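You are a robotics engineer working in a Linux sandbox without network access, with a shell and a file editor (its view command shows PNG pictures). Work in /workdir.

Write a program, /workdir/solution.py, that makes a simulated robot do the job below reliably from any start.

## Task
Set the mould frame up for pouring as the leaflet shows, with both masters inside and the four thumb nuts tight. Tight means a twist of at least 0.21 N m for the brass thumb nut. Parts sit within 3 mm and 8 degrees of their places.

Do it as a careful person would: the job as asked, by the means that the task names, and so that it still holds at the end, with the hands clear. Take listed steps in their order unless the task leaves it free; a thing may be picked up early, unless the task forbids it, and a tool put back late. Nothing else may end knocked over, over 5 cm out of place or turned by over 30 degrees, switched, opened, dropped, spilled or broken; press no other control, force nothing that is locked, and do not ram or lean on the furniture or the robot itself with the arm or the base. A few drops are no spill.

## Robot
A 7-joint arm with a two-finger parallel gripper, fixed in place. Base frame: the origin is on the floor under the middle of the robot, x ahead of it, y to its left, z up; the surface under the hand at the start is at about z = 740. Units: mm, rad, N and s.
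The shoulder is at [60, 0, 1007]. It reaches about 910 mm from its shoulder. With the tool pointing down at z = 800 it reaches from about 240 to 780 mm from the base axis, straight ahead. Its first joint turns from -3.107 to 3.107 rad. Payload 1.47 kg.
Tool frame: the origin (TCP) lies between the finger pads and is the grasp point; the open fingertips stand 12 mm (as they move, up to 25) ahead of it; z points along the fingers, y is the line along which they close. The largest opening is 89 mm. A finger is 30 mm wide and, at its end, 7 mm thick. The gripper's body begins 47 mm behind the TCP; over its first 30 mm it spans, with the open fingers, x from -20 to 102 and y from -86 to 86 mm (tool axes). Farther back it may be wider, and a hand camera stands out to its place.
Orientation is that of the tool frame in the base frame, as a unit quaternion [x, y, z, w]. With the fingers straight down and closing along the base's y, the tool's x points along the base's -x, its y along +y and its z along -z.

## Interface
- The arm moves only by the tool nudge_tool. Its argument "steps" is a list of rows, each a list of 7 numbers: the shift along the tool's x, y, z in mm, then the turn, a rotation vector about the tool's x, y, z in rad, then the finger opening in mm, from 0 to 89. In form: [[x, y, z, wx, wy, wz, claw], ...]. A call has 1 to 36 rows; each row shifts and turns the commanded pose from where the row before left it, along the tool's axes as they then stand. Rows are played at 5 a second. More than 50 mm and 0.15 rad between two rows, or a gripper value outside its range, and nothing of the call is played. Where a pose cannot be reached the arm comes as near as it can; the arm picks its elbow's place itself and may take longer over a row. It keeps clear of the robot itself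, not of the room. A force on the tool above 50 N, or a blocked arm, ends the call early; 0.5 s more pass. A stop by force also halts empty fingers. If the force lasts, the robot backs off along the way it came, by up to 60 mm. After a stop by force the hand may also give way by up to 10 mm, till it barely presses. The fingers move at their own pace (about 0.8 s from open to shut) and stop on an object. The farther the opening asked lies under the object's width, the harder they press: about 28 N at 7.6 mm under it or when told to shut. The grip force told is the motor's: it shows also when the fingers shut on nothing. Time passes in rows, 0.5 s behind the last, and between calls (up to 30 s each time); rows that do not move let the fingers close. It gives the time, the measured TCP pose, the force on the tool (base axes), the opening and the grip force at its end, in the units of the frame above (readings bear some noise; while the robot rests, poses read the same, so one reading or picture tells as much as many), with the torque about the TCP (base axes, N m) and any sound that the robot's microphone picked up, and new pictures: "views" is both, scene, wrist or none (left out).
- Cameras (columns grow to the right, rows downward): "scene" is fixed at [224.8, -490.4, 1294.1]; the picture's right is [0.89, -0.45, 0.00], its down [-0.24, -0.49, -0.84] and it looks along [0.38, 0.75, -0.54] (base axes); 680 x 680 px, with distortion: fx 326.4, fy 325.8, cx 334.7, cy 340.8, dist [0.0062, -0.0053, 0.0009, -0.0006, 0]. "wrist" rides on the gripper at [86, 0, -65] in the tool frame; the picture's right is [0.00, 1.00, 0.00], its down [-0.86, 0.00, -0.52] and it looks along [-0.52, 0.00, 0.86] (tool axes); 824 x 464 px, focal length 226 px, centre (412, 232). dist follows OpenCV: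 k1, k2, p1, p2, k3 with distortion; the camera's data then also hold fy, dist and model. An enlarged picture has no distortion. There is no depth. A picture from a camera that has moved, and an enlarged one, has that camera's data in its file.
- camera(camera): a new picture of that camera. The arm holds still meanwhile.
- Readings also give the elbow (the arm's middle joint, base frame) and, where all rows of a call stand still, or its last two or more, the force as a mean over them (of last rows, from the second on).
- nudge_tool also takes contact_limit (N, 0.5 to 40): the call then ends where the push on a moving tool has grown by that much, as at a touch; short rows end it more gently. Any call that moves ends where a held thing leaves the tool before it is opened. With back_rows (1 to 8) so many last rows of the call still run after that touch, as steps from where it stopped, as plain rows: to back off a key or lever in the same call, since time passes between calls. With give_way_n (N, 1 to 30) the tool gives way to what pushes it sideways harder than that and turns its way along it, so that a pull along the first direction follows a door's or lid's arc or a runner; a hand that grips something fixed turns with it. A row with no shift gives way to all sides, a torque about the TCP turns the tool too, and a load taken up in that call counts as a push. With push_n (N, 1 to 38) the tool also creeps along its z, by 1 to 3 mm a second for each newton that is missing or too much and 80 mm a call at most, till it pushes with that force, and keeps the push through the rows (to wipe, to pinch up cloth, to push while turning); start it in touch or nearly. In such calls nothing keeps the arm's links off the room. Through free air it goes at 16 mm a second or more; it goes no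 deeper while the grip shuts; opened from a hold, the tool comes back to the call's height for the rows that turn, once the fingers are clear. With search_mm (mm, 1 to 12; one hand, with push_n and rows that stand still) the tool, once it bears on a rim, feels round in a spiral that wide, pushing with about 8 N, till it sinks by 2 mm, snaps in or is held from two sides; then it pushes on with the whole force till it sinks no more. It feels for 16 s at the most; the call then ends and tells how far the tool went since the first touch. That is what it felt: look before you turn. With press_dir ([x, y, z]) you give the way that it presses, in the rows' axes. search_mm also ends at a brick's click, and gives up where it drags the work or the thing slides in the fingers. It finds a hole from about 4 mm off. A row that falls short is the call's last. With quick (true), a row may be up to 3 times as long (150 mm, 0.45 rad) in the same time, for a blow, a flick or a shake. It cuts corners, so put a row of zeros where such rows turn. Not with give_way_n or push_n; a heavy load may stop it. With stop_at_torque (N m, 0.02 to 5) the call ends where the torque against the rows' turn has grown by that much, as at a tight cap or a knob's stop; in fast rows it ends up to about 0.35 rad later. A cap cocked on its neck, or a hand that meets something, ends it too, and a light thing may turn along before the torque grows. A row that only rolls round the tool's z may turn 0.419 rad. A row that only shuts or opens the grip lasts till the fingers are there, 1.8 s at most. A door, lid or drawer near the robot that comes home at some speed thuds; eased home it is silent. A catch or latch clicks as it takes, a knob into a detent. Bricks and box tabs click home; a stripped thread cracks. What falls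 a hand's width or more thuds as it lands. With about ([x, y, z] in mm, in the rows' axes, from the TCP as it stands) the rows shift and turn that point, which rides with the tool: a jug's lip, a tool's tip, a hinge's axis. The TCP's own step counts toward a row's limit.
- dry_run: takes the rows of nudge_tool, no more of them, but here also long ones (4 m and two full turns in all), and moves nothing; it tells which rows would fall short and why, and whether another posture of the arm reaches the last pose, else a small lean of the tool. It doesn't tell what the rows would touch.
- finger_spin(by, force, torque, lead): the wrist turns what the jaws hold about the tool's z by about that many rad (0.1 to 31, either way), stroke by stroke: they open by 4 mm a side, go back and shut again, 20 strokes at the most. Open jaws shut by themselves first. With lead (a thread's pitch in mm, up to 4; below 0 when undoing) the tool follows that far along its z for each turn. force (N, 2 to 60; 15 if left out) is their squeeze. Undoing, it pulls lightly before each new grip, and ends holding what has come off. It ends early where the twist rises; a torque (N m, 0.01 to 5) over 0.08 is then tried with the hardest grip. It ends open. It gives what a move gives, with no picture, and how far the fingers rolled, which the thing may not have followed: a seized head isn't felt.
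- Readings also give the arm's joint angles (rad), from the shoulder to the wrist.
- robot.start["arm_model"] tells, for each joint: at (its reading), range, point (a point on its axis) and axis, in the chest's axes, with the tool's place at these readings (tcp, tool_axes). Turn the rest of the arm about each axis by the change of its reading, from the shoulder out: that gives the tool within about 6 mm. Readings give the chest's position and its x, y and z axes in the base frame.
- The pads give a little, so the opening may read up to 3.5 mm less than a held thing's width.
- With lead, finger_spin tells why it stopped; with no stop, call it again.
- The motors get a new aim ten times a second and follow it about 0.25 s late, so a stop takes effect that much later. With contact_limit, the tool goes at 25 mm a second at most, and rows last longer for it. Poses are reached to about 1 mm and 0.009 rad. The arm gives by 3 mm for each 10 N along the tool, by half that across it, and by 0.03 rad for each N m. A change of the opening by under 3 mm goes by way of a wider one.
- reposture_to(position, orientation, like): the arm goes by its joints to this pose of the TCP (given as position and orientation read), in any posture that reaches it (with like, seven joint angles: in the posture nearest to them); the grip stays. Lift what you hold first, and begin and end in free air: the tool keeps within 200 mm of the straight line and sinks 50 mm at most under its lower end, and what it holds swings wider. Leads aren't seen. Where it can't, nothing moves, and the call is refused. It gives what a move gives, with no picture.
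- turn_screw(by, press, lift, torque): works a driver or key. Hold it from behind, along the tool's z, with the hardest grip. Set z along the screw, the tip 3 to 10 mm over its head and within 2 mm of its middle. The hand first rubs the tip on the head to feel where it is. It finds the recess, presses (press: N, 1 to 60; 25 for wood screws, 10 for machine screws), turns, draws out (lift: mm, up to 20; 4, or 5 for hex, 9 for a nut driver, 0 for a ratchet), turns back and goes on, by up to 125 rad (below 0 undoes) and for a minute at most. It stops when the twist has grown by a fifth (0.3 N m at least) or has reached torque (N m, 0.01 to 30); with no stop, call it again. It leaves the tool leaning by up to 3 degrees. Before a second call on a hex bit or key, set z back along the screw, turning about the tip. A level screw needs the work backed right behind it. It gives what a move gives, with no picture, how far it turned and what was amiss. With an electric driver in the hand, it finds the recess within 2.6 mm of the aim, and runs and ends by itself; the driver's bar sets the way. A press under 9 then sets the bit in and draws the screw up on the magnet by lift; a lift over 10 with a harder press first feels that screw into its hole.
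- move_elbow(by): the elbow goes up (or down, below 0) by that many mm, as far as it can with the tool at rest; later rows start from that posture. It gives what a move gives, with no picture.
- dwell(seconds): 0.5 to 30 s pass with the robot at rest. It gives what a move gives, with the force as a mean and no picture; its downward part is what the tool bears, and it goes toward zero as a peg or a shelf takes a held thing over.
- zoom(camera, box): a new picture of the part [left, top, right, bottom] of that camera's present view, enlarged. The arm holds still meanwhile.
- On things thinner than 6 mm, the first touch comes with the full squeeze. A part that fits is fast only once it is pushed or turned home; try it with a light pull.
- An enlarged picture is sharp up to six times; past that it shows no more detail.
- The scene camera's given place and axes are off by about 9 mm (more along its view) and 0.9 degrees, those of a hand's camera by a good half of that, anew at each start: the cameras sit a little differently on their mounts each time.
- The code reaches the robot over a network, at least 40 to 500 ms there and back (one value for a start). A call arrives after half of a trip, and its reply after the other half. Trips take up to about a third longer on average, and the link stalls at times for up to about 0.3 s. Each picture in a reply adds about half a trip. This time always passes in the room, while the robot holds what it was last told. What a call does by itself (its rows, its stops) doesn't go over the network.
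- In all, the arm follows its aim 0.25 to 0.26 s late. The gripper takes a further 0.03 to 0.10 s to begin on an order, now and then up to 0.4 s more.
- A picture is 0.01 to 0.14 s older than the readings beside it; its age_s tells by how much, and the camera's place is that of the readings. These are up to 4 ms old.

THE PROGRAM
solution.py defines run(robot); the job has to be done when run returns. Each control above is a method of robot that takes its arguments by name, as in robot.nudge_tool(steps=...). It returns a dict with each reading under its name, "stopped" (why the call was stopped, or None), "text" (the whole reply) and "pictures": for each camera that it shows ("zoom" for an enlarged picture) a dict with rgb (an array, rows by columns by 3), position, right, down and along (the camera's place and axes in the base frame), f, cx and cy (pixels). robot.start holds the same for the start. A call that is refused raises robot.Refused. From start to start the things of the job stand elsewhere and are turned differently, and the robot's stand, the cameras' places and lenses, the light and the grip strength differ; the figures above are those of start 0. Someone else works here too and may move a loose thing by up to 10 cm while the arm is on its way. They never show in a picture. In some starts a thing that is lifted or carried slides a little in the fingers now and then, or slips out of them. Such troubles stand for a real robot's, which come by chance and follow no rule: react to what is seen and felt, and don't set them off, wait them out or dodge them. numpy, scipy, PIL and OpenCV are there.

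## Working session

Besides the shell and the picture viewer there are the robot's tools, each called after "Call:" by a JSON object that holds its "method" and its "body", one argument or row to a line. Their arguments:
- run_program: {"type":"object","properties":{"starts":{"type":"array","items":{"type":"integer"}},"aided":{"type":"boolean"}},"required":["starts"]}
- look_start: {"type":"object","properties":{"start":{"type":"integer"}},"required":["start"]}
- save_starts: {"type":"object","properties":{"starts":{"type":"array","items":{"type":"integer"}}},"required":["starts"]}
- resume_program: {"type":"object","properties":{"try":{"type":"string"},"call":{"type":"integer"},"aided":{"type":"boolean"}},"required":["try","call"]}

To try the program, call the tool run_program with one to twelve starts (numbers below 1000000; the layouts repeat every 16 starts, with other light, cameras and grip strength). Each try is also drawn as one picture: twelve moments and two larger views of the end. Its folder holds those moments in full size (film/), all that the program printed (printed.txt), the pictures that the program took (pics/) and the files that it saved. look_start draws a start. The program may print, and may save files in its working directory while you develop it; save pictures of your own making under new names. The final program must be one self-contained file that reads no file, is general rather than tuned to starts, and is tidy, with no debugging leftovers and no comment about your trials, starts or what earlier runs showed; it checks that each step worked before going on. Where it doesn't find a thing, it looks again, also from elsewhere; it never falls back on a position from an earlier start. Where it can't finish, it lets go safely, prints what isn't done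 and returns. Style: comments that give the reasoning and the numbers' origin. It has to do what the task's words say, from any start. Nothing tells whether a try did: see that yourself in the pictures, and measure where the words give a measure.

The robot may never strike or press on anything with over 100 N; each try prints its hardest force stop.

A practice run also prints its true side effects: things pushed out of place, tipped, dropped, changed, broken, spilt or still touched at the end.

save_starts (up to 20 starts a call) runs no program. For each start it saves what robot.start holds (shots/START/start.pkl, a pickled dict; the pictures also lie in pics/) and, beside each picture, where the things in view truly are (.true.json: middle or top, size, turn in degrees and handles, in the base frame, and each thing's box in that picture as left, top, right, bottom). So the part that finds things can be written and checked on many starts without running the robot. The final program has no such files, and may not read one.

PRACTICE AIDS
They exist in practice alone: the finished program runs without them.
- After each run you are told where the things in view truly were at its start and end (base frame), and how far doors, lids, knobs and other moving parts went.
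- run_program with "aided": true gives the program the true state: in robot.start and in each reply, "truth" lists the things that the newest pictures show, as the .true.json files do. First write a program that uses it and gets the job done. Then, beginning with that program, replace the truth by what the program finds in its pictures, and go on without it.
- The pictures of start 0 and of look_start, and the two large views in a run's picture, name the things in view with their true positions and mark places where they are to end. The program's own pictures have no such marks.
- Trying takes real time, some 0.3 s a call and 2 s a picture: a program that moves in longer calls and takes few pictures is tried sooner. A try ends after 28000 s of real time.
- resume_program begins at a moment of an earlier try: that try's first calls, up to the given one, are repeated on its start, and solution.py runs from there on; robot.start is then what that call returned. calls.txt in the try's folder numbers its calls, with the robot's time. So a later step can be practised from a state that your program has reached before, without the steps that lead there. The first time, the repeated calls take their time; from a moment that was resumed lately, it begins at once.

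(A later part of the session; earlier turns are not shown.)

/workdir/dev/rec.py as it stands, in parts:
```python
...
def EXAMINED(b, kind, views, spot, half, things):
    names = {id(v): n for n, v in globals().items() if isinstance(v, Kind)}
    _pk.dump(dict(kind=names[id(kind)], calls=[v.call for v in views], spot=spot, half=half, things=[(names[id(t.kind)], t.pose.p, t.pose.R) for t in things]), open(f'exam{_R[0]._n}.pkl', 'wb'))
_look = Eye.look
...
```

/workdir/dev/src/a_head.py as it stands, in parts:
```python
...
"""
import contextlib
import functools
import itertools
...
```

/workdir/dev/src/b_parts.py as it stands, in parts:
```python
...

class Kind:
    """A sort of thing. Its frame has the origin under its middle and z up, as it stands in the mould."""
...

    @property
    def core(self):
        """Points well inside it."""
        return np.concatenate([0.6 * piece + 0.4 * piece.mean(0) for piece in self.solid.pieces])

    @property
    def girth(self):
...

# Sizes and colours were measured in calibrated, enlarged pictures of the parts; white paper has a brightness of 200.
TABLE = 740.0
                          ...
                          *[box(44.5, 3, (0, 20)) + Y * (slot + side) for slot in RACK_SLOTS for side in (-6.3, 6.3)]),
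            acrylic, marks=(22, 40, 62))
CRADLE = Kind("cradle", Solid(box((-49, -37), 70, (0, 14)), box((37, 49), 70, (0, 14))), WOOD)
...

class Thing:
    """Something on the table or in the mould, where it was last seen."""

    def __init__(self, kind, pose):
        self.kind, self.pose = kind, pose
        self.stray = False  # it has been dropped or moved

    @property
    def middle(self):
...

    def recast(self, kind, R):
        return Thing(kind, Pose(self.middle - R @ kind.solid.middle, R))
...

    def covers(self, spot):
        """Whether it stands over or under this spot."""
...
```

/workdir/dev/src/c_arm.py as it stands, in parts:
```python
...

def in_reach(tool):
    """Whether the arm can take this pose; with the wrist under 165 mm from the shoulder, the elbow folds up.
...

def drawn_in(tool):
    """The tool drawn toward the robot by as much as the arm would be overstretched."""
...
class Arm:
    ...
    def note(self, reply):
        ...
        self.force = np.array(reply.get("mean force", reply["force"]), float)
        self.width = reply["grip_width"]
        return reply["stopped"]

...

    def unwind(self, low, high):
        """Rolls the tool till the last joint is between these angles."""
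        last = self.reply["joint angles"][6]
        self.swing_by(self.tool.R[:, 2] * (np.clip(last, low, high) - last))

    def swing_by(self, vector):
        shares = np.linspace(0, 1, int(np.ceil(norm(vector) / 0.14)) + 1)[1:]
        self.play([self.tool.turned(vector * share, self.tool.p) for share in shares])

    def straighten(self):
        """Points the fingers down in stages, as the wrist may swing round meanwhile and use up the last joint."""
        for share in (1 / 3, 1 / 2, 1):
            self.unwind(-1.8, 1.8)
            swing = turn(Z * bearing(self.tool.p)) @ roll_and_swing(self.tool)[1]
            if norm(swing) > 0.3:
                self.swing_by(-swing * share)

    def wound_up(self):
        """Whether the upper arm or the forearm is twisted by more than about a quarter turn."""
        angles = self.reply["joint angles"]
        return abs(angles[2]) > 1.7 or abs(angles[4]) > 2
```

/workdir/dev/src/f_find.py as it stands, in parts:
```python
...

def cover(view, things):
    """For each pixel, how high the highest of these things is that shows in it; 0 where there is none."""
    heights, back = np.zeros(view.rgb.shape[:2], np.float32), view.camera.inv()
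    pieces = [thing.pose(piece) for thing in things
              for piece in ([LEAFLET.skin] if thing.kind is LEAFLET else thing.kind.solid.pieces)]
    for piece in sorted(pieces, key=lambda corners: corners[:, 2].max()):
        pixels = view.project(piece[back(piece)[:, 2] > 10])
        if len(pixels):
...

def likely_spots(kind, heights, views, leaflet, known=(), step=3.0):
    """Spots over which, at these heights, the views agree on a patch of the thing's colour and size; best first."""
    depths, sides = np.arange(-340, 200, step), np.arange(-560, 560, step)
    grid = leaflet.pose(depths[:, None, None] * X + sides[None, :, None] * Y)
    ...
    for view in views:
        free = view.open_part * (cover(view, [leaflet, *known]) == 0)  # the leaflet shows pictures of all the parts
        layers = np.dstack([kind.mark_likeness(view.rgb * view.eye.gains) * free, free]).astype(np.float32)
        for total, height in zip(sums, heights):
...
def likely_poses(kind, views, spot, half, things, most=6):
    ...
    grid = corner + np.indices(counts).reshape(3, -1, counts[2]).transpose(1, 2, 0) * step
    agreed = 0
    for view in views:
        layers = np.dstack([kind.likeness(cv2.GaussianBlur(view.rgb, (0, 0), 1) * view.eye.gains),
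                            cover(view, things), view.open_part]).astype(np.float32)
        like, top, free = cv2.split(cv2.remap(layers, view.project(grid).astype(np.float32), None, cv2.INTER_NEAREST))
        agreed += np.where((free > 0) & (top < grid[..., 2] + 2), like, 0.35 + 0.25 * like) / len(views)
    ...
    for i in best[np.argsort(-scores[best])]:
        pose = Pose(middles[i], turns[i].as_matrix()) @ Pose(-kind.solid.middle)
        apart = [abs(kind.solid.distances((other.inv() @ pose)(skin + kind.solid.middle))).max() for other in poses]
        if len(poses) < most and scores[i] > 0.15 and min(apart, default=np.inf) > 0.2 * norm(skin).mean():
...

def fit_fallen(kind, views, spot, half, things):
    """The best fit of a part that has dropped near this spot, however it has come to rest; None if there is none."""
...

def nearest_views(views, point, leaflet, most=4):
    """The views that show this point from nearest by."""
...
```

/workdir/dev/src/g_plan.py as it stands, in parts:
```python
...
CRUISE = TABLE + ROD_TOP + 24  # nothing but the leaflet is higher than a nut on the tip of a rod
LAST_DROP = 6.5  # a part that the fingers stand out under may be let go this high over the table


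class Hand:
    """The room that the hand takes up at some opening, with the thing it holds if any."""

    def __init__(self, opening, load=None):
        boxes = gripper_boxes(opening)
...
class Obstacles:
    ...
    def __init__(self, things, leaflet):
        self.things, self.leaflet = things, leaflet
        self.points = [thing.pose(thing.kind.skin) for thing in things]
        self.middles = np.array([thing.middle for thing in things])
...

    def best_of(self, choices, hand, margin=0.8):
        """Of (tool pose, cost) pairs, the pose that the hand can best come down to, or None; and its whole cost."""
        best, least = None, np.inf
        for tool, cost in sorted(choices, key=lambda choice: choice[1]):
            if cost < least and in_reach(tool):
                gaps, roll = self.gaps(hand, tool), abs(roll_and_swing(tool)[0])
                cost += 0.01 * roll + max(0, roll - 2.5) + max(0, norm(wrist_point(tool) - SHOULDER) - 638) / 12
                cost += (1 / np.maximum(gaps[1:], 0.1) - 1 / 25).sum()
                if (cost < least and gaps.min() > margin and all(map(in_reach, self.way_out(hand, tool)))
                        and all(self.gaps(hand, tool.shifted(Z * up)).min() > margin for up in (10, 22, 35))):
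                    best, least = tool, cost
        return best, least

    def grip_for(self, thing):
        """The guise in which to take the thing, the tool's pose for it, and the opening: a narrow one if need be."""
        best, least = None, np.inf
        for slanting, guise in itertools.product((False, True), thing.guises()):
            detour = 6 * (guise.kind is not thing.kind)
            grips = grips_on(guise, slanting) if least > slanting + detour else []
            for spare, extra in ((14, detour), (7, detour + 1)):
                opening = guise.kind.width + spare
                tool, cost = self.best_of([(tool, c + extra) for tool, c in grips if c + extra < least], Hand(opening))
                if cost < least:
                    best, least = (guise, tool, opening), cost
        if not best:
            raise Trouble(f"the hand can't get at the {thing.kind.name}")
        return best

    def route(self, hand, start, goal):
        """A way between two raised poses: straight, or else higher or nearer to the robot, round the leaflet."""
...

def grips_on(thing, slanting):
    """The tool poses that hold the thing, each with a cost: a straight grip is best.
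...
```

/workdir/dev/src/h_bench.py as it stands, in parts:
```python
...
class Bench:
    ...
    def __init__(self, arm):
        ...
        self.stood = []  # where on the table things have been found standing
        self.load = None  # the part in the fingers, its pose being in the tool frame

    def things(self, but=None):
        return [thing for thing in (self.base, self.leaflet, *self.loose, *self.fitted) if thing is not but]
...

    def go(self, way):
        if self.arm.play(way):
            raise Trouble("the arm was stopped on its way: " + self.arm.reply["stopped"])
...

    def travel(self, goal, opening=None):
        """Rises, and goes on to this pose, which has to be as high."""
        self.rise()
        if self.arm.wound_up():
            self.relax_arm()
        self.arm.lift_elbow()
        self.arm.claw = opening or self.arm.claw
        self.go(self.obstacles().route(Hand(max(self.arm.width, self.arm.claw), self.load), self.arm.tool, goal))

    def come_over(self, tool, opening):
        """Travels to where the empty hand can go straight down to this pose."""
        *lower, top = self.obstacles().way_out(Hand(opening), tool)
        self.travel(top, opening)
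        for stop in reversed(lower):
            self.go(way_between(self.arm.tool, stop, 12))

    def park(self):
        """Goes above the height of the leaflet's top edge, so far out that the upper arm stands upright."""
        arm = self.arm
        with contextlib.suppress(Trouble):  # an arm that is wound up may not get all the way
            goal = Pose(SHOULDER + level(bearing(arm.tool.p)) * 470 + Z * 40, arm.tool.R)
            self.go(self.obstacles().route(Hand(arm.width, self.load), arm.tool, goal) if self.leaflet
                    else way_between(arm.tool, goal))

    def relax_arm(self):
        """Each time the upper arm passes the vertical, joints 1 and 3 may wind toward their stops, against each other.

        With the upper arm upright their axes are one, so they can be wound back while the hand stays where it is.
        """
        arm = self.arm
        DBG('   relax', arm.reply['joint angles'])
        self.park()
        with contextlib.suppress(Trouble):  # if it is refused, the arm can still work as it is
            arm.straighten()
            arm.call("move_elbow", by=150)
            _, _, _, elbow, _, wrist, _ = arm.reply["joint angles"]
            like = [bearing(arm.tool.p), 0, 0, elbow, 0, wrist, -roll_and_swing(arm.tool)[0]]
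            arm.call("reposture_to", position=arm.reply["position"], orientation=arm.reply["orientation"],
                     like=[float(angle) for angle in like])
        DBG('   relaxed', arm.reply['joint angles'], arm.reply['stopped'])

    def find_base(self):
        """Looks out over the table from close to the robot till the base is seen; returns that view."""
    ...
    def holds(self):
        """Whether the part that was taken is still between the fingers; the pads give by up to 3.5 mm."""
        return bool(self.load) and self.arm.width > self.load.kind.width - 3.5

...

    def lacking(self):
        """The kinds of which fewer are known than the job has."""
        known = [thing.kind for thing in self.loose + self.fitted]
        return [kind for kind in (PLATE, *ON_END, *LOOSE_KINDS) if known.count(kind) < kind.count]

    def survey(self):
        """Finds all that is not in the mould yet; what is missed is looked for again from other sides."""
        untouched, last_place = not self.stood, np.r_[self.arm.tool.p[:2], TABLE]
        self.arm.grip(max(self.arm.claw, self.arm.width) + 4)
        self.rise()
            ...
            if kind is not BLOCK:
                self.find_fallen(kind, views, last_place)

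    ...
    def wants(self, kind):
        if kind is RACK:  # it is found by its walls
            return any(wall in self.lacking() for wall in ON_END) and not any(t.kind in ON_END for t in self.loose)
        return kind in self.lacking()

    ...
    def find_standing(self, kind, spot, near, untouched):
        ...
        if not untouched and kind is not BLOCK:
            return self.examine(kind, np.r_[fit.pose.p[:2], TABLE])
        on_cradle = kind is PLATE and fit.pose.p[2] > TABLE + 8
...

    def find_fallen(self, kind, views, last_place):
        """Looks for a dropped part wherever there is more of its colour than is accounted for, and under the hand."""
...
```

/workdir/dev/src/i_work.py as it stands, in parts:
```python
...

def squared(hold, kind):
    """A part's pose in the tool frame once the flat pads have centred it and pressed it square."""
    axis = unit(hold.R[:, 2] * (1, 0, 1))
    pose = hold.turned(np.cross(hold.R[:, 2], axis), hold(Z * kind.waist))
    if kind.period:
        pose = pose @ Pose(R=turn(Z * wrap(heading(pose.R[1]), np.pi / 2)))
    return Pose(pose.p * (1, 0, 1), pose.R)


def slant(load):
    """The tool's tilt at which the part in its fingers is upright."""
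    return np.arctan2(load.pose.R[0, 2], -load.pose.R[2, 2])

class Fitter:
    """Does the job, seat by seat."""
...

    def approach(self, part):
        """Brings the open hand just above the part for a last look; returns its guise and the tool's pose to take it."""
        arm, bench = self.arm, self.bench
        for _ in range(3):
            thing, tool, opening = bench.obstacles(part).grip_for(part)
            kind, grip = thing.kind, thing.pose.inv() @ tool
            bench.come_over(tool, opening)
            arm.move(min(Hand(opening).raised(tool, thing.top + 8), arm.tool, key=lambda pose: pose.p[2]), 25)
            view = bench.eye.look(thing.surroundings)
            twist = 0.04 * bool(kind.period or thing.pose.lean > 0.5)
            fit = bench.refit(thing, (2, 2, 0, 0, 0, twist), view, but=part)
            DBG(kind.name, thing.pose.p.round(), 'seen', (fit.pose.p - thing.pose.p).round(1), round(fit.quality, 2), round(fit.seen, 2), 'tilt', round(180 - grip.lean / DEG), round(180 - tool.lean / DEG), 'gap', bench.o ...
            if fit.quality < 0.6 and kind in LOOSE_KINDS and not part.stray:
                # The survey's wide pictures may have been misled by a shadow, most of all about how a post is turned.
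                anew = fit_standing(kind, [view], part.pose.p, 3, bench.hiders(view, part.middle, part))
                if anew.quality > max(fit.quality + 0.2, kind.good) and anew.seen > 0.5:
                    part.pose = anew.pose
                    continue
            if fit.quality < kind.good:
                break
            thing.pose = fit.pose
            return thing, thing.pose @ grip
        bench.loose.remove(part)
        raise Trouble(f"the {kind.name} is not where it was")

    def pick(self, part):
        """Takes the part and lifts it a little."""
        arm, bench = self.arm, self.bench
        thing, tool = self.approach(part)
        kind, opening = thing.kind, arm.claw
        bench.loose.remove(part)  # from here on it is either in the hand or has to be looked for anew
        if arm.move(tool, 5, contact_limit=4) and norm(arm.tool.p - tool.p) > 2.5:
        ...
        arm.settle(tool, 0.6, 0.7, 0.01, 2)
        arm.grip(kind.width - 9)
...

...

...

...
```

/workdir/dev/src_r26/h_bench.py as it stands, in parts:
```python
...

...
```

```bash
cd /workdir/dev && cp -r src src_r29
python3 - <<'E'
from ed import *
# ---- parts
between('src/b_parts.py','class Kind:','# Sizes and colours were measured','''def either_way(*axes):
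    return np.array([sign * axis for axis in axes for sign in (1, -1)])


def round_stances(tilt):
    """A round part stands on its foot, lies at this tilt, or is upside down."""
    return [Z[None], lathe((np.sin(tilt * DEG), np.cos(tilt * DEG)), sides=120), -Z[None]]


class Kind:
    """A sort of thing. Its frame has the origin under its middle and z up, as it stands in the mould."""

    count = 1
    period = 0.0  # it looks the same when turned by this; 0 if it is round
    rim = None  # the edges to fit, if not the silhouette
    samples = 140  # points on its silhouette
    distinct = 0.8  # how much it speaks against an edge that the far side has the thing's colour too
    good = 0.5  # the least quality of a fit that counts as seeing it
    marks = ()  # heights at which it shows its colour to the survey
    width = 0.0  # where the fingers take it by its sides
    tips = 0.0  # how high on it the fingertips stand in a straight grip
    waist = 0.0  # the height at which a slanting grip takes it
    corner = 0.0  # how far from its middle, along x, such a grip may take it too
    across = 0.0  # the heading of the pads on it
    straddle = 2.0  # the opening at which the fingertips rest on its top
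    stances = ()  # the ways to set it down, best first: for each, the directions in it that may then point up

    def __init__(self, name, solid, likeness, **more):
        self.name, self.solid, self.likeness, self.mark_likeness = name, solid, likeness, likeness
        self.radius, self.height = norm(solid.corners[:, :2]).max(), solid.corners[:, 2].max()
        self.__dict__.update(more)

    @functools.cached_property
    def skin(self):
        return self.solid.skin(np.clip(self.radius / 20, 3, 10))

    @property
    def core(self):
        """Points well inside it."""
        return np.concatenate([0.6 * piece + 0.4 * piece.mean(0) for piece in self.solid.pieces])

    @property
    def girth(self):
        """About how high it is when it has fallen over."""
        return min(self.width, self.height)

    def turns(self, step=10 * DEG):
        return np.arange(0, 2 * np.pi - 0.01, self.period or step)

    def centred(self, middle, R):
        return Pose(middle - R @ self.solid.middle, R)

    def resting(self, spot, R):
        """Its pose when it lies with these axes on level ground, with its middle over this spot."""
        return Pose(spot - R @ self.solid.middle * (1, 1, 0) - Z * (self.solid.corners @ R[2]).min(), R)


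def toppled(R, stance):
    """A part's axes turned the shortest way into this stance."""
    up = R @ stance[np.argmax(stance @ R[2])] + 1e-6 * X
    return turn(unit(np.cross(up, Z)) * np.arctan2(norm(up[:2]), up[2])) @ R


''')
between('src/b_parts.py','''            acrylic, marks=(22, 40, 62))''','''class Thing:''','''            WOOD, samples=300, mark_likeness=acrylic, marks=(22, 40, 62))  # the survey finds it by its walls
CRADLE = Kind("cradle", Solid(box((-49, -37), 70, (0, 14)), box((37, 49), 70, (0, 14))), WOOD)
BLOCK = Kind("wooden block", Solid(box(20, 20, (0, 30))), WOOD, period=np.pi / 2, marks=(10, 25), good=0.4)

KEY = Kind("blue key", Solid(lathe((4.5, 0), (5, 0.6), (5, 8)), lathe((6.9, 8), (6.9, 18.9), (5.7, 20.6), (3, 22))),
           tinted((-0.41, 0.46)), count=4, marks=(10, 17), width=14, tips=10.2, waist=14, stances=round_stances(90))
TOADSTOOL = Kind("toadstool master", Solid(lathe((11.8, 0), (11.8, 8), (12.7, 14), (10, 28)),
                                           lathe((16.2, 28.3), (16.2, 31.3), (12.5, 38), (7.1, 42), (2, 44.5))),
                 tinted((0.7, -0.07), (0.1, -0.25)), mark_likeness=tinted((0.7, -0.07)), marks=(32, 38),
                 width=33, tips=23.5, waist=30, good=0.25, stances=round_stances(81))
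ACORN = Kind("acorn master", Solid(lathe((8.8, 0), (8.8, 10)), lathe((11.8, 10), (14, 15), (13.8, 20)),
                                   lathe((12.6, 20), (12.6, 31), (10.3, 36), (6, 40), (1, 44))),
             tinted((0.3, -0.52), (0.35, -0.2)), marks=(25, 35), width=25.2, tips=23.5, waist=28,
             stances=round_stances(101))
POST = Kind("corner post", Solid(box(5.4, 5.4, (0, 60)), *[box(3.9, 3.9, (0, 60)) + (x, y, 0)
                                                           for x in (-7.05, 7.05) for y in (-7.05, 7.05)]),
            anodised, mark_likeness=black, count=4, period=np.pi / 2, marks=(10, 30, 52), width=22, tips=33, waist=48,
            good=0.35, straddle=12, stances=[either_way(Z), either_way(X, Y)], distinct=0.4)  # shadows are black too
WALLS = SHORT_WALL, LONG_WALL = [
    Kind(name, Solid(box(half, 2.5, (0, 59))), acrylic, count=2, period=np.pi, samples=400, width=5, tips=37, waist=48,
         corner=half - 20, good=0.35, stances=[either_way(Z), either_way(X), either_way(Y)])
    for name, half in (("short wall", 44), ("long wall", 59))]
PLATE = Kind("top plate", Solid(box(12, 37, (0, 8)), *[box(13, 37, (0, 8)) + X * x for x in (-65, 65)],
                                *[box(78, 13, (0, 8)) + Y * y for y in (-50, 50)]),
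             tinted((-1.0, 0.1)), period=np.pi, width=24, tips=-4, waist=4, across=np.pi / 2,
             marks=(20,), stances=[either_way(Z)],
             rim=rim(8, 8, [mirrored((78, 63))] + [np.array(mirrored((20, 37))[::-1]) + (x, 0) for x in (-32, 32)],
                     [(*rod, 4.1) for rod in RODS] + [(0, 0, 5.7)]))
NUT = Kind("thumb nut", Solid(lathe((7, 0), (7, 4.3)), lathe((13.7, 4.3), (13.7, 13.4))),
           tinted((0.21, -0.92), strictness=1.5), count=4, marks=(7, 12), width=27.5, tips=3.5, waist=8.5, good=0.4,
           stances=round_stances(90),
           rim=rim(13.4, 9, [[13.7 * level(a)[:2] for a in np.arange(24) * 15 * DEG]], [(0, 0, 3.5)]))
ROD_TIP = Kind("rod", Solid(lathe((3, 0), (3, 11.5), (2.2, 12.5), sides=16)),
               lambda colours: 1 - PLATE.likeness(colours))
FUNNEL = Kind("funnel", Solid(lathe((5, 0), (5, 19)), lathe((8.3, 19), (8.3, 23)),
                              lathe((8.3, 23), (20, 39.6), (20, 49.7))),
              tinted((0.75, -1.05), (0.42, -0.4)), mark_likeness=tinted((0.75, -1.05)), marks=(35, 45),
              width=39.5, tips=36, waist=44.5, good=0.35, straddle=28, stances=round_stances(69))


''')
between('src/b_parts.py','''    def recast(self, kind, R):''','''    def covers(self, spot):''','''    def alike_poses(self):
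        """Its pose, and that with its other end taken for the top if both ends are alike; none that is upside down."""
        if len(self.kind.stances[0]) == 1:
            return [self.pose]
        poses = self.pose, self.kind.centred(self.middle, self.pose.R * (1, -1, -1))
        return [pose for pose in poses if pose.lean < 110 * DEG]

    def distances(self, points):
        return self.kind.solid.distances(self.pose.inv()(points))

''')
sub('src/b_parts.py',('''        self.stray = False  # it has been dropped or moved
''','''        self.stray = False  # it has been dropped or moved
        self.width = kind.width  # between the pads, while it is held
'''),
('''    @property
    def top(self):''','''    @property
    def skin(self):
        return self.pose(self.kind.skin)

    @property
    def top(self):'''))
# ---- arm
between('src/c_arm.py','def in_reach(tool):','def drawn_in','''def wrist_angles(tool):
    """About what the last three joints read in this pose, with the elbow up and the hand bent forward.

    By the arm model it is 298 mm to the elbow and 351 on to the wrist, 12.75 degrees off the forearm's axis.
    """
    wrist, roll = wrist_point(tool) - SHOULDER, roll_and_swing(tool)[0]
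    far = norm(wrist)
    slope = np.arccos(wrist[2] / far) + np.arccos(min((far ** 2 + 351 ** 2 - 298 ** 2) / (2 * 351 * far), 1))
    R = (turn(Z * heading(wrist)) @ turn(Y * (slope + 12.75 * DEG))).T @ tool.R
    return heading(R[:, 2]), np.arccos(min(R[2, 2], 1)), wrap(roll - heading(R[2])) - roll


def bent_back(tool):
    """Whether the hand slants so far outward that it has passed the line of the forearm."""
    return abs(wrist_angles(tool)[0]) > 145 * DEG


def roll_used(tool):
    roll = abs(roll_and_swing(tool)[0])
    return roll if bent_back(tool) else max(roll, abs(wrist_angles(tool)[2]))


def in_reach(tool):
    """Whether the arm can take this pose.

    With the wrist under 165 mm from the shoulder, the elbow folds up. With the hand nearly in line with the forearm,
    or past it and askew, the wrist swings round into its stops.
    """
    wrist = wrist_point(tool) - SHOULDER
    if not (165 < norm(wrist) < STRETCH and norm(wrist[:2]) > 110 and tool.lean > 110 * DEG):
        return False
    twist, bend, _ = wrist_angles(tool)
    return bend > 0.22 and (abs(twist) < 115 * DEG or bent_back(tool) and bend < 1.5) and roll_used(tool) < ROLL_LIMIT


''')
between('src/c_arm.py','''    def unwind(self, low, high):''','''    def wound_up''','''    def unwind(self, low, high):
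        """Rolls the tool till the last joint is between these angles."""
        by = np.clip(self.angles[6], low, high) - self.angles[6]
        rolls = np.linspace(0, by, int(np.ceil(abs(by) / 0.14)) + 1)[1:]
        self.play([self.tool @ upright((0, 0, 0), roll) for roll in rolls])

    def reposture(self, goal, angles):
        """Goes by its joints to this pose and posture. It takes stages, as the robot refuses a long way at once."""
        way = way_between(self.tool, goal)
        stages = int(abs(angles - self.angles).max() / 0.7) + 1
        for k, like in enumerate(np.linspace(self.angles, angles, stages + 1)[1:], 1):
            pose = way[(len(way) - 1) * k // stages]
            if self.call("reposture_to", position=pose.p.tolist(), like=like.tolist(),
                         orientation=Rotation.from_matrix(pose.R).as_quat().tolist()):
                raise Trouble("the arm was stopped on its way: " + self.reply["stopped"])

''')
sub('src/c_arm.py',('''        angles = self.reply["joint angles"]
        return abs(angles[2]) > 1.7 or abs(angles[4]) > 2
''','''        return abs(self.angles[2]) > 1.7 or abs(self.angles[4]) > 2
'''),
('''        self.width = reply["grip_width"]
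''','''        self.width, self.angles = reply["grip_width"], np.array(reply["joint angles"])
'''))
# ---- planning
between('src/g_plan.py','''    def best_of(self''','''    def route(self''','''    def best_of(self, choices, hand, margin=0.8):
        """Of (tool pose, cost) pairs, the pose that the hand can best come down to, or None; and its whole cost."""
        best, least = None, np.inf
        for tool, cost in sorted(choices, key=lambda choice: choice[1]):
            if cost < least and in_reach(tool):
                gaps, roll, back = self.gaps(hand, tool), roll_used(tool), bent_back(tool)
                cost += 0.01 * roll + max(0, roll - 2.5) + max(0, norm(wrist_point(tool) - SHOULDER) - 638) / 12
                cost += 0.3 * back + (1 / np.maximum(gaps[1:], 0.1) - 1 / 25).sum()
                if (cost < least and gaps.min() > margin
                        and all(in_reach(stop) and bent_back(stop) == back for stop in self.way_out(hand, tool))
                        and all(self.gaps(hand, tool.shifted(Z * up)).min() > margin for up in (10, 22, 35))):
                    best, least = tool, cost
        return best, least

    def grip_for(self, part):
        """The best grip on the part, or None; the fingers open less widely for it where there is little room."""
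        best, least = None, np.inf
        for slanting, pose in itertools.product((False, True), part.alike_poses()):
            for width, choices in grips_on(part.kind, pose, slanting).items() if least > slanting else ():
                for spare, extra in ((14, 0), (7, 1), (4, 2.5)):
                    tool, cost = self.best_of([(tool, cost + extra) for tool, cost in choices if cost + extra < least],
                                              Hand(width + spare))
                    if cost < least:
                        best, least = Grip(pose, tool, width, width + spare), cost
        return best

''')
between('src/g_plan.py','''def grips_on(thing, slanting):''',None,'''def straight_grips(kind):
    """The tool's pose in the part's frame, the width between the pads and a cost, for grips from straight above."""
    frame = upright(Z * (kind.tips + tip_reach(kind.width)), kind.across)
    return [(frame @ Pose(X * x, tool_axes(0)), kind.width, 0.05 * abs(x)) for x in (0, -6, 6)]


@functools.cache
def slanting_grips(kind):
    """The same for grips that reach farther, or pick up what has fallen over: by its sides, or else by its ends.

    They take the part with the middle of the pads or, where that would bring them too low, with a corner of them.
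    Each further regrip that one makes necessary adds to its cost.
    """
    tilts = np.unique(np.outer((-DEG, DEG), (0, 12, 20, 28, 36, 45, 54, 62, 68, 80, 90, 105, 118, 126, 144, 180)))
    handles = [(upright((x, 0, kind.waist), kind.across), kind.width, tilts) for x in {0, kind.corner, -kind.corner}]
    handles += [(Pose((kind.corner, 0, kind.height / 2), np.column_stack([side * Y, side * Z, X])), kind.height,
                 tilts if kind.period else [0]) for side in (1, -1)]
    grips = []
    for handle, width, tilts in handles:
        hand = Hand(width + 4)
        for tilt, (x, depth, cost) in itertools.product(tilts, PAD_POINTS):
            grip = handle @ Pose(R=tool_axes(0, tilt)) @ Pose((x, 0, depth - tip_reach(width)))
            if hand.distances(grip.inv()(kind.skin[::2])).min() > 0:
                ups = np.array([stance[np.argmin(stance @ grip.R[:, 2])] for stance in kind.stances])
                slants = np.arccos(np.clip(-ups @ grip.R[:, 2], -1, 1))
                room = (grip(hand.corners) @ ups.T).min(0) - (kind.solid.corners @ ups.T).min(0)
                for regrips in np.nonzero((room > 1 - LAST_DROP) & (slants < 69 * DEG))[0][:1]:
                    grips.append((grip, width, 1 + cost + 2 * slants[regrips] + 4 * regrips + (width != kind.width)))
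    return grips


def grips_on(kind, pose, slanting):
    """For each width between the pads, the tool poses that hold a part with this pose, and their costs."""
    frames = [pose @ upright((0, 0, 0), yaw) for yaw in kind.turns((3 if slanting else 10) * DEG)]
    hands = {width: Hand(width + 4) for width in (kind.width, kind.height)}
    choices = {width: [] for width in hands}
    for grip, width, cost in slanting_grips(kind) if slanting else straight_grips(kind):
        for tool in (frame @ grip for frame in frames if frame.R[2] @ grip.R[:, 2] < -0.35):
            least = max(0, TABLE + 1 - tool(hands[width].corners)[:, 2].min())
            choices[width] += [(tool.shifted(Z * lift), cost + 0.4 * lift + abs(tool.R[2, 1]))
                               for lift in (least, least + 2.5) if lift < (min(3.6, kind.girth / 3) if slanting else 5.5)]
    return choices


''')
sub('src/g_plan.py',('''may be let go this high over the table
''','''may be let go this high over the table
# Points of a pad that may take a part: how far off its middle line, how far from its tip, and a cost.
PAD_POINTS = [(0, 12, 0), (0, 4.5, 0.2), (-10, 4.5, 0.3), (10, 4.5, 0.3), (-12, 3.5, 0.6), (12, 3.5, 0.6),
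              (0, 2, 1), (-13.5, 1.5, 1.5), (13.5, 1.5, 1.5)]

Grip = collections.namedtuple("Grip", "pose tool width opening")  # the poses are the part's and the tool's
'''),
('''[thing.pose(thing.kind.skin) for thing in things]''','''[thing.skin for thing in things]'''))
sub('src/a_head.py',('import contextlib\n','import collections\nimport contextlib\n'))
# ---- finding
sub('src/f_find.py',
('''    agreed = 0
    for view in views:
        layers = np.dstack([kind.likeness(cv2.GaussianBlur(view.rgb, (0, 0), 1) * view.eye.gains),
                            cover(view, things), view.open_part]).astype(np.float32)
''','''    agreed, twins = 0, [thing for thing in things if thing.kind.likeness is kind.likeness]
    for view in views:
        layers = np.dstack([kind.likeness(cv2.GaussianBlur(view.rgb, (0, 0), 1) * view.eye.gains),
                            cover(view, things), view.open_part * (cover(view, twins) == 0)]).astype(np.float32)
'''),
('''        pose = Pose(middles[i], turns[i].as_matrix()) @ Pose(-kind.solid.middle)
''','''        pose = kind.centred(middles[i], turns[i].as_matrix())
'''),
('''    pieces = [thing.pose(piece) for thing in things
              for piece in ([LEAFLET.skin] if thing.kind is LEAFLET else thing.kind.solid.pieces)]
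''','''    pieces = [thing.pose(piece) for thing in things
              for piece in ([LEAFLET.skin[LEAFLET.skin[:, 2] >= above]] if thing.kind is LEAFLET
                            else thing.kind.solid.pieces)]
'''),
('''def cover(view, things):
    """For each pixel, how high the highest of these things is that shows in it; 0 where there is none."""
''','''def cover(view, things, above=0):
    """For each pixel, how high the highest of these things is that shows in it, or 0.

    Of the leaflet only the part above the given height counts.
    """
'''),
('''(cover(view, [leaflet, *known]) == 0)  # the leaflet shows pictures of all the parts
''','''(cover(view, [leaflet, *known], above) == 0)
'''),
('''def likely_spots(kind, heights, views, leaflet, known=(), step=3.0):
    """Spots over which, at these heights, the views agree on a patch of the thing's colour and size; best first."""
''','''def likely_spots(kind, heights, views, leaflet, known=(), above=0, step=3.0):
    """Spots over which, at these heights, the views agree on a patch of the thing's colour and size; best first.

    Known things are left out, and so is the leaflet above some height, as it shows pictures of all the parts.
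    """
'''))
between('src/f_find.py','''def fit_fallen(''','''def nearest_views''','''def gap_under(points, things):
    return min([points[:, 2].min() - TABLE] + [thing.distances(points).min() for thing in things])


def landed(kind, pose, things):
    """The pose let down onto what lies under it. A rod, which is under 3 mm deep anywhere, may pass through it."""
    skin = pose(kind.skin[::3])
    fall = next(fall for fall in itertools.count(-8) if gap_under(skin - Z * fall, things) < -3)
    return pose.shifted(Z * (3.5 - fall))


def fit_fallen(kind, views, spot, half, things, last=None):
    """The best fit of a part that has dropped near this spot, however it has come to rest; None if there is none.

    last is the pose in which it was last known.
    """
    hiders = [(thing.kind.solid, thing.pose) for thing in things]
    twins = [thing for thing in things if thing.kind.likeness is kind.likeness]
    tilt = (3 if kind.period else 5) / norm(kind.solid.size)

    def refined(pose, size):
        return Fit(kind, views, pose, size * np.r_[1, 1, 1, tilt, tilt, tilt * bool(kind.period)], pose.R, hiders=hiders)

    def in_stances(pose):
        return [kind.centred(pose(kind.solid.middle), toppled(pose.R, stance)) for stance in kind.stances]

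    def merit(fit):
        """A part has to rest on something, can't be sunk into anything, and can't be one that is known already."""
        skin = fit.pose(kind.skin)
        known = any(np.mean(twin.distances(skin) < 1.5) > 0.3 for twin in twins)
        return fit.quality * ramp(fit.seen, 0.1, 0.4) * ramp(abs(gap_under(skin, things)), 8, 3) * (not known)

    poses = likely_poses(kind, views, spot, half, things)
    seeds = poses[:2] + ([last] if last and norm((last.p - spot)[:2]) < half else [])
    if poses and not kind.period:  # the colour alone doesn't tell which way a stubby, round part points
        poses += [kind.centred(poses[0](kind.solid.middle), turn(Z * 2.4 * k) @ turn(X * np.arccos(up)))
                  for k, up in enumerate(np.linspace(-1, 1, 32))]
    poses += [landed(kind, pose, things) for seed in seeds for pose in in_stances(seed)]
    if not poses:
        return None
    for size, keep in ((1.5, 6), (1, 3), (0.5, 1)):
        fits = sorted((refined(pose, size) for pose in poses), key=merit)[-keep:]
        poses = [fit.pose for fit in fits]
        DBG('     fits', *[(f.pose(kind.solid.middle).round(), round(f.pose.lean / DEG), round(merit(f), 2)) for f in fits[::-1][:3]])
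    # One that is within a few degrees of a stance most likely has exactly that.
    fits += [Fit(kind, views, pose, (0.5, 0.5, 0.5, 0, 0, tilt / 2), hiders=hiders) for pose in in_stances(poses[0])
             if pose.R[2] @ poses[0].R[2] > np.cos(6 * DEG)]
    best = fits[-1] if merit(fits[-1]) > merit(fits[0]) - 0.03 else fits[0]
    DBG('   examined', kind.name, spot.round(), best.pose(kind.solid.middle).round(1), round(best.pose.lean / DEG), round(merit(best), 2), round(best.quality, 2), round(best.seen, 2))
    return best if merit(best) > kind.good + 0.15 else None  # among so many poses, a shadow reaches the usual quality


''')
# ---- bench
between('src/h_bench.py','''    def travel(self, goal, opening=None):''','''    def find_base(self):''','''    def travel(self, goal, opening=None):
        """Rises, and goes on to this pose, which has to be as high."""
        arm = self.arm
        self.rise()
        if arm.wound_up() or (arm.angles[5] < 0) != bent_back(goal):
            self.relax_arm(bent_back(goal))
        arm.lift_elbow()
        arm.claw = opening or arm.claw
        self.go(self.obstacles().route(Hand(max(arm.width, arm.claw), self.load), arm.tool, goal))
        if bent_back(goal):  # the forearm is about to come down among things
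            arm.lift_elbow()

    def come_over(self, tool, opening):
        """Travels to where the empty hand can go straight down to this pose."""
        *lower, top = self.obstacles().way_out(Hand(opening), tool)
        self.travel(top, opening)
        for stop in reversed(lower):
            self.go(way_between(self.arm.tool, stop, 5), contact_limit=4)

    def parked(self, back):
        """A pose above the height of the leaflet's top edge, so far out that the upper arm stands upright."""
        tool = self.arm.tool
        return rolled_and_swung(SHOULDER + level(bearing(tool.p)) * 470 + Z * 40, 0 if back else roll_and_swing(tool)[0],
                                -Y * 68 * DEG * back)

    def park(self):
        arm, goal = self.arm, self.parked(self.arm.angles[5] < 0)
        self.go(self.obstacles().route(Hand(arm.width, self.load), arm.tool, goal) if self.leaflet
                else way_between(arm.tool, goal))

    def relax_arm(self, back=False):
        """Takes up a plain posture, with the wrist bent forward or back.

        Rows can't take the wrist from one to the other without swinging it round. And each time the upper arm passes
        the vertical, joints 1 and 3 may wind toward their stops; where it stands upright, they can be wound back.
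        """
        arm = self.arm
        DBG('   relax', back, arm.angles)
        with contextlib.suppress(Trouble):  # an arm that is wound up may not get all the way
            self.park()
        with contextlib.suppress(Trouble):  # if it is refused, the arm can still try as it is
            for bent in dict.fromkeys((arm.angles[5] < 0, back)):
                goal, (shoulder, elbow, wrist) = self.parked(bent), (-0.35, 2.86, -0.55) if bent else (0, 1.84, 1.33)
                arm.reposture(goal, np.array([bearing(goal.p), shoulder, 0, elbow, 0, wrist, -roll_and_swing(goal)[0]]))
        DBG('   relaxed', arm.angles.round(1), arm.reply['stopped'])
        if self.load:
            self.check_hold()

''')
sub('src/h_bench.py',
('''    def go(self, way):
        if self.arm.play(way):''','''    def go(self, way, **options):
        if self.arm.play(way, **options):'''),
('''its pose being in the tool frame
''','''its pose being in the tool frame
        self.last = None  # the pose in which the part that was handled last was last known
'''),
('''self.arm.width > self.load.kind.width - 3.5''','''self.arm.width > self.load.width - 3.5'''),
('''(PLATE, *ON_END, *LOOSE_KINDS)''','''(PLATE, *WALLS, *LOOSE_KINDS)'''),
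('''        untouched, last_place = not self.stood, np.r_[self.arm.tool.p[:2], TABLE]
''','''        untouched = not self.stood
'''),
('''self.find_fallen(kind, views, last_place)''','''self.find_fallen(kind, views)'''),
('''        if kind is RACK:  # it is found by its walls
            return any(wall in self.lacking() for wall in ON_END) and not any(t.kind in ON_END for t in self.loose)
''','''        if kind is RACK:  # it is found by its walls
            return any(wall in self.lacking() for wall in WALLS) and not any(t.kind in WALLS for t in self.loose)
'''),
('''    def lacking(self):''','''    def stands_for(self, kind):
        """The places made for a part of this kind, each with the stand that it belongs to."""
        places = {CRADLE: [Z * CRADLE.height]} if kind is PLATE else {}
        if kind in WALLS:
            places = {RACK: [(0, slot, RACK_FLOOR) for slot in RACK_SLOTS]}
        return [(stand.pose @ Pose(place), stand) for stand in self.loose for place in places.get(stand.kind, ())]

    def rest_for_load(self, clear_of=None):
        """The pose in which to set down what is held, in the best stance that its grip allows, and its stand if any."""
        load, kind, obstacles = self.load, self.load.kind, self.obstacles()
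        hand, spots = Hand(load.width + 6), self.free_spots(kind.radius)

        def lane_free(spot, tops):
            """Whether a hand that slants nearly as far as it can gets at the spot from one of these directions."""
            lanes = [(Pose(spot + 30 * Z + 20 * top, tool_axes(heading(-top), 60 * DEG)), 0) for top in tops]
            return obstacles.best_of(lanes, hand, 4)[0] is not None

        for rank, stance in enumerate(kind.stances):
            R, rests = toppled(tool_axes(0) @ load.pose.R, stance), []
            if not (kind in WALLS and rank == 1):  # on its end, a wall topples unless it is in the rack
                for (spot, cost), yaw in itertools.product(spots, np.arange(16) * np.pi / 8):
                    pose = kind.resting(spot, turn(Z * (bearing(spot) + yaw)) @ R)
                    stuck = rank and not lane_free(spot, kind.stances[rank - 1][:2] @ pose.R.T)
                    rests.append((pose, None, cost + 5 * stuck))
            for (place, stand), yaw in itertools.product(self.stands_for(kind) * (rank < 2), (-np.pi / 2, np.pi / 2)):
                pose = kind.resting(place.p, turn(Z * (place.yaw + yaw - heading(R[:, 1]))) @ R)
                if gap_under(pose(kind.skin), self.things(stand)) > 3:
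                    rests.append((pose, stand, -9))
            choices = {hand.raised(pose @ load.pose.inv(), TABLE + 1): (pose, stand, cost) for pose, stand, cost in rests
                       if not clear_of or norm((pose.p - clear_of.middle)[:2]) > kind.radius + 90}
            tool, _ = obstacles.best_of([(tool, rest[2]) for tool, rest in choices.items()], hand, 0.5)
            if tool:
                return choices[tool][:2]
        raise Trouble(f"there is no room to set the {kind.name} down")

    def lacking(self):'''))
between('src/h_bench.py','''    def find_fallen(self''',None,'''    def find_fallen(self, kind, views):
        """Looks for a dropped part wherever there is more of its colour than is accounted for, and where it was last."""
        known = [thing for thing in self.things() if thing.kind.likeness is kind.likeness]
        last_place = (self.last or self.base.pose).p
        spots = [likely_spots(kind, [ground + kind.girth / 2], views, self.leaflet, known, 40)[:4] + Z * ground
                 for ground in (0, FLOOR_TOP, PLATE_TOP - 25, PLATE_TOP)]
        leads = sorted(np.concatenate(spots), key=lambda spot: -self.promise(kind, spot, views, last_place))[:6]
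        leads.insert(2, last_place)
        for i, spot in enumerate(leads):
            if kind in self.lacking() and all(norm((spot - other)[:2]) > 30 for other in leads[:i]):
                with contextlib.suppress(Trouble):  # a false lead may lie where the camera can't go
                    self.loose += self.examine(kind, spot)

    def promise(self, kind, spot, views, last_place):
        """How well the nearest views agree on the part's colour just over this spot; a part seldom rolls far."""
        point = spot + Z * kind.girth / 2
        likes = [kind.mark_likeness(view.colours(view.project(point[None, None]), 1.5)).item()
                 for view in nearest_views(views, point, self.leaflet.pose, 5)]
        DBG('     lead', spot.round(), np.round(likes, 1), round(norm((spot - last_place)[:2])))
        return sum(likes) / (len(likes) + 1) - norm((spot - last_place)[:2]) / 800

    def examine(self, kind, near):
        """Looks from four sides at a place where a part may lie any way up; returns a list of the part, or of none."""
        spot, half = np.r_[near[:2], TABLE], norm(kind.solid.size) / 2 + 40
        things = [thing for thing in self.things() if norm((thing.middle - spot)[:2]) < thing.kind.radius + half + 70]
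        ground = max([thing.top - 45 for thing in things if thing.kind is not LEAFLET and thing.covers(spot)] + [TABLE])
        point = np.r_[spot[:2], ground + 20]
        views = [self.look_down_on(point, 130 + half / 2, half, aside * level(bearing(spot) + way))
                 for aside, way in ((0, 0), (100, 1.2), (100, np.pi), (100, -1.2))]
        EXAMINED(self, kind, views, spot, half, things)
        fit = fit_fallen(kind, views, spot, half, things, self.last)
        return [Thing(kind, fit.pose, stray=True)] if fit else []


''')
sub('src/h_bench.py',('''self.examine(kind, np.r_[fit.pose.p[:2], TABLE])''','''self.examine(kind, fit.pose.p)'''))
sub('src/b_parts.py',('''    def __init__(self, kind, pose):
        self.kind, self.pose = kind, pose
        self.stray = False ''','''    def __init__(self, kind, pose, stray=False):
        self.kind, self.pose = kind, pose
        self.stray = stray '''))
# ---- work
between('src/i_work.py','''def squared(hold, kind):''','''class Fitter:''','''def squared(hold, kind):
    """A part's pose in the tool frame once the flat pads have centred it and pressed it square."""
    by_its_ends = abs(hold.R[1, 2]) > 0.7
    axis = unit(hold.R[:, 2] * (Y if by_its_ends else 1 - Y))
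    pose = hold.turned(np.cross(hold.R[:, 2], axis), hold(kind.solid.middle if by_its_ends else Z * kind.waist))
    if kind.period and not by_its_ends:
        pose = pose @ Pose(R=turn(Z * wrap(heading(pose.R[1]), np.pi / 2)))
    return pose.shifted(-Y * pose(kind.solid.middle))


''')
between('src/i_work.py','''    def approach(self, part):''','''    def place(self, seat):''','''    def approach(self, part):
        """Brings the open hand just above the part for a last look; returns the grip on it as it is seen there."""
        arm, bench, kind = self.arm, self.bench, part.kind
        for wanted in (kind.good + 0.15, kind.good):
            grip = self.make_room(part)
            part.pose = bench.last = grip.pose
            bench.come_over(grip.tool, grip.opening)
            arm.move(min(Hand(grip.opening).raised(grip.tool, part.top + 8), arm.tool, key=lambda pose: pose.p[2]), 25)
            fit = bench.refit(part, (2, 2, 0, 0, 0, 0.04 * bool(kind.period or part.pose.lean > 0.5)))
            DBG(kind.name, part.middle.round(), 'seen', (fit.pose.p - part.pose.p).round(1), round(fit.quality, 2), round(fit.seen, 2), 'w', grip.width, grip.opening, 'tilt', round(180 - (grip.pose.inv() @ grip.tool).lean / DEG), round(180 - grip.tool.lean / DEG), 'gap', bench.obstacles(part).gaps(Hand(grip.opening), grip.tool)[1:].min().round(1))
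            bench.loose.remove(part)  # from here on it is either in the hand or has to be looked for anew
            if fit.quality > wanted:
                return grip._replace(pose=fit.pose, tool=fit.pose @ grip.pose.inv() @ grip.tool)
            found = bench.examine(kind, part.middle)
            if not found:
                break
            part.pose = found[0].pose
            bench.loose.append(part)
        raise Trouble(f"the {kind.name} is not where it was")

    def make_room(self, part):
        """Sets the nearest other parts aside till the hand can get at this one; returns the grip."""
        bench = self.bench
        gaps = {other: other.distances(part.skin).min() for other in bench.loose if other.width and other is not part}
        neighbours = sorted((other for other in gaps if gaps[other] < 45), key=gaps.get)
        while not (grip := bench.obstacles(part).grip_for(part)):
            while neighbours and not bench.obstacles(neighbours[0]).grip_for(neighbours[0]):
                neighbours.pop(0)
            if not neighbours:
                raise Trouble(f"the hand can't get at the {part.kind.name}")
            DBG('   MAKES ROOM', neighbours[0].kind.name)
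            self.pick(neighbours.pop(0))
            self.set_down(clear_of=part)
        return grip

    def pick(self, part):
        """Takes the part and lifts it a little."""
        arm, bench, kind = self.arm, self.bench, part.kind
        grip = self.approach(part)
        if arm.move(grip.tool, 5, contact_limit=4) and norm(arm.tool.p - grip.tool.p) > 2.5:
            raise Trouble(f"the hand touched something on its way down to the {kind.name}")
        arm.settle(grip.tool, 0.6, 0.7, 0.01, 2)
        arm.grip(grip.width - 9)
        DBG('   width', arm.width, arm.force.round(1), (arm.tool.p - grip.tool.p).round(1), arm.reply['grasp_force'], arm.angles.round(1))
        if abs(arm.width - grip.width) > 3:
            arm.grip(grip.opening)
            raise Trouble(f"the fingers did not close on the {kind.name}")
        part.pose, part.width = squared(arm.tool.inv() @ grip.pose, kind), grip.width
        bench.load = part
        arm.move(arm.tool.shifted(20 * Z), 7)
        bench.check_hold()

    def check_load(self):
        """Looks how the part sits in the fingers: as it was taken, or slid down."""
        load, arm = self.bench.load, self.arm
        held = Thing(load.kind, arm.tool @ load.pose)
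        view = self.bench.eye.look(np.r_[held.surroundings, held.surroundings - 8 * Z])
        self.bench.check_hold()
        guess, axes = view.hand @ load.pose, turn(Z * (heading(view.hand.R[:, 1]) - np.pi / 2))
        pivot, roll = view.hand(Z * 17), 0.003 * bool(load.kind.period)
        firm = Fit(load.kind, [view], guess, (0.5, 0.3, 0.2, 0.003, 0.005, roll), axes, pivot)
        slid = Fit(load.kind, [view], guess.shifted(-3 * Z), (0.7, 0.3, 4, 0.003, 0.02, roll), axes, pivot)
        # One picture tells the height only to about 1.4 mm, so a slide has to fit clearly better.
        fit = slid if slid.quality > firm.quality + 0.06 and abs(slid.pose.p[2] - guess.p[2]) > 1.4 else firm
        DBG('   hold', *[(axes.T @ (f.pose.p - guess.p)).round(2) for f in (firm, slid)], (turn_vector(slid.pose.R @ guess.R.T) @ axes * 1e3).round()[1], round(firm.quality, 2), round(slid.quality, 2), 'SLID' * (fit is slid))
        load.pose = view.hand.inv() @ fit.pose

    def let_go(self):
        """Opens the fingers just enough to clear the part, as there is little room in the mould."""
        part, self.bench.load = self.bench.load, None
        part.pose = self.bench.last = self.arm.tool @ part.pose
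        self.arm.grip(part.width + 6)
        return part

    def set_down(self, clear_of=None):
        """Sets the part in the fingers down on a free spot, as nearly upright as its grip allows; returns it."""
        arm, bench, load = self.arm, self.bench, self.bench.load
        pose, stand = bench.rest_for_load(clear_of)
        bench.travel(Hand(arm.width, load).raised(pose @ load.pose.inv()))
        if stand and stand.kind is RACK:
            fit = bench.refit(stand, (1.5, 1.5, 0, 0, 0, 0.015))
            DBG('   rack', (fit.pose.p - stand.pose.p).round(1), round(wrap(fit.pose.yaw - stand.pose.yaw), 3), round(fit.quality, 2), round(fit.seen, 2))
            if fit.quality > RACK.good:
                pose, stand.pose = fit.pose @ stand.pose.inv() @ pose, fit.pose
            self.check_load()
            goal, depth = pose @ load.pose.inv(), RACK.height - RACK_FLOOR
            self.touch_down(goal, depth)
            self.find_hole(goal, depth)
            self.push_home(goal)
        else:
            self.check_load()
            goal = Hand(arm.width).raised(pose @ load.pose.inv(), TABLE)
            self.touch_down(goal, 0)
        DBG('   set down', round(pose.lean / DEG), arm.tool(load.middle).round(1), (arm.tool.p - goal.p).round(1), round(180 - goal.lean / DEG), bool(arm.reply['stopped']), arm.angles.round(1))
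        bench.check_hold()
        pose = pose.shifted(self.short_of(goal) * (1, 1, 0))
        self.let_go()
        bench.loose.append(Thing(load.kind, pose, stray=True))
        return bench.loose[-1]

    def fetch(self, kind):
        """Gets a part of this kind into a straight grip; only the funnel has room to go in from a slanting one."""
        bench = self.bench
        if bench.load and bench.load.kind is not kind:
            self.set_down()
        if not bench.load:
            parts = [thing for thing in bench.loose if thing.kind is kind]
            if not parts:
                raise Trouble(f"no {kind.name} is to be seen")
            # One that has dropped may be in the way; of the rest, the near ones make room for the far.
            self.pick(min(parts, key=lambda part: (not part.stray, norm(part.middle - SHOULDER))))
        for _ in range(6):
            if np.pi - bench.load.pose.lean < (1.1 if kind is FUNNEL else 0.1):
                return
            self.pick(self.set_down())
        raise Trouble(f"the {kind.name} can't be stood upright")

''')
sub('src/i_work.py',
('''@ load.pose.inv() for yaw in turns_of(kind)]''','''@ load.pose.inv() for yaw in kind.turns()]'''),
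('''0) for yaw in turns_of(kind)], hand)''','''0) for yaw in kind.turns()], hand)'''),
('''        foot = self.bench.load.pose.p
        return self.arm.tool(foot) - goal(foot)
''','''        return self.arm.tool(self.foot(goal)) - goal(self.foot(goal))
'''),
('''    def short_of(self, goal):''','''    def foot(self, goal):
        """The point, in the tool frame, on which the part in the fingers stands when the tool is at this goal."""
        load, up = self.bench.load, goal.R[2]
        return load.middle + up * ((load.skin - load.middle) @ up).min()

    def short_of(self, goal):'''),
('''point=self.bench.load.pose.p)''','''point=self.foot(goal))'''),
('''        if not self.bench.holds():
            self.bench.load = None
            self.bench.survey()''','''        if not self.bench.holds():
            if self.bench.load:
                self.let_go()
            self.bench.survey()'''))
sub('rec.py',('''spot=spot, half=half,''','''spot=spot, half=half, last=b.last and (b.last.p, b.last.R),'''))
E
./build.sh dev/t_drop.py; grep -n -E 'turns_of|ON_END|\.rests|reversible|recast|guises|slant\(|swing_by|straighten' src/*.py; cat o_plan.py o_map.py | head -60
```

```text
2165 solution.py
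from survio import *
from o_map import bench_of
import time
for run in sys.argv[1:]:
    b=bench_of(rundir(run).split('/')[-1]+'/cal.pkl'); out=[]; t0=time.time()
    for seat in leaflet_steps():
        part=min([t for t in b.loose if t.kind is seat.kind],key=lambda t:norm(t.middle-SHOULDER))
        ob=b.obstacles(part)
        try:
            g,tool,op=ob.grip_for(part); gap=ob.gaps(Hand(op),tool)[1:].min()
            if tool.lean<3.1 or gap<4: out.append(f"{part.kind.name[-4:]} t{180-tool.lean/DEG:.0f} h{wrap(tool.yaw-b.leaflet.pose.yaw)/DEG:.0f} gap{gap:.1f} w{norm(wrist_point(tool)-SHOULDER):.0f} op{op:.0f} n{len(ob.way_out(Hand(op),tool))};")
        except Trouble as e: out.append(str(e))
        b.loose.remove(part)
    print(run,*out,round(time.time()-t0),flush=True)
from o_ov import *
import sys
exec(open('/workdir/dev/t_state.py').read())
class B: pass
def bench_of(name):
    class Eye_: pass
    b=S.Bench.__new__(S.Bench); b.eye=Eye_(); b.load=None; restore(b,name); return b
def draw(b,extra=(),n=700):
    im=np.full((n,n,3),255,np.uint8); s=n/1100
    def px(p): return np.stack([(550-p[...,1])*s,(1050-p[...,0])*s],-1).astype(np.int32)
    for t in b.things():
        for pc in t.kind.solid.pieces: cv2.polylines(im,[cv2.convexHull(px(t.pose(pc)))],True,(0,0,0) if t not in b.fitted else (0,130,0),1)
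        cv2.putText(im,t.kind.name.split()[-1][:4] if 'master' not in t.kind.name else t.kind.name[:4],tuple(int(v) for v in px(t.pose.p)+(5,-5)),0,0.35,(200,0,0),1)
    for pts in extra:
        for q in px(pts): cv2.circle(im,tuple(int(v) for v in q),1,(0,0,255),-1)
    cv2.circle(im,tuple(int(v) for v in px(SHOULDER)),5,(0,0,255),-1)
    return im
if __name__=='__main__':
    ims=[]
    for a in sys.argv[1:]:
        run,_,st=a.partition(':'); b=bench_of(rundir(run).split('/')[-1]+'/'+(st or 'cal')+'.pkl')
        print(a,'base in leaflet',b.leaflet.pose.inv()(b.base.pose.p),'leaf',b.leaflet.pose.p,b.leaflet.pose.yaw/DEG,'base yaw',b.base.pose.yaw/DEG)
        ims.append(draw(b))
    mont(ims,'/tmp/m.png',2)
```

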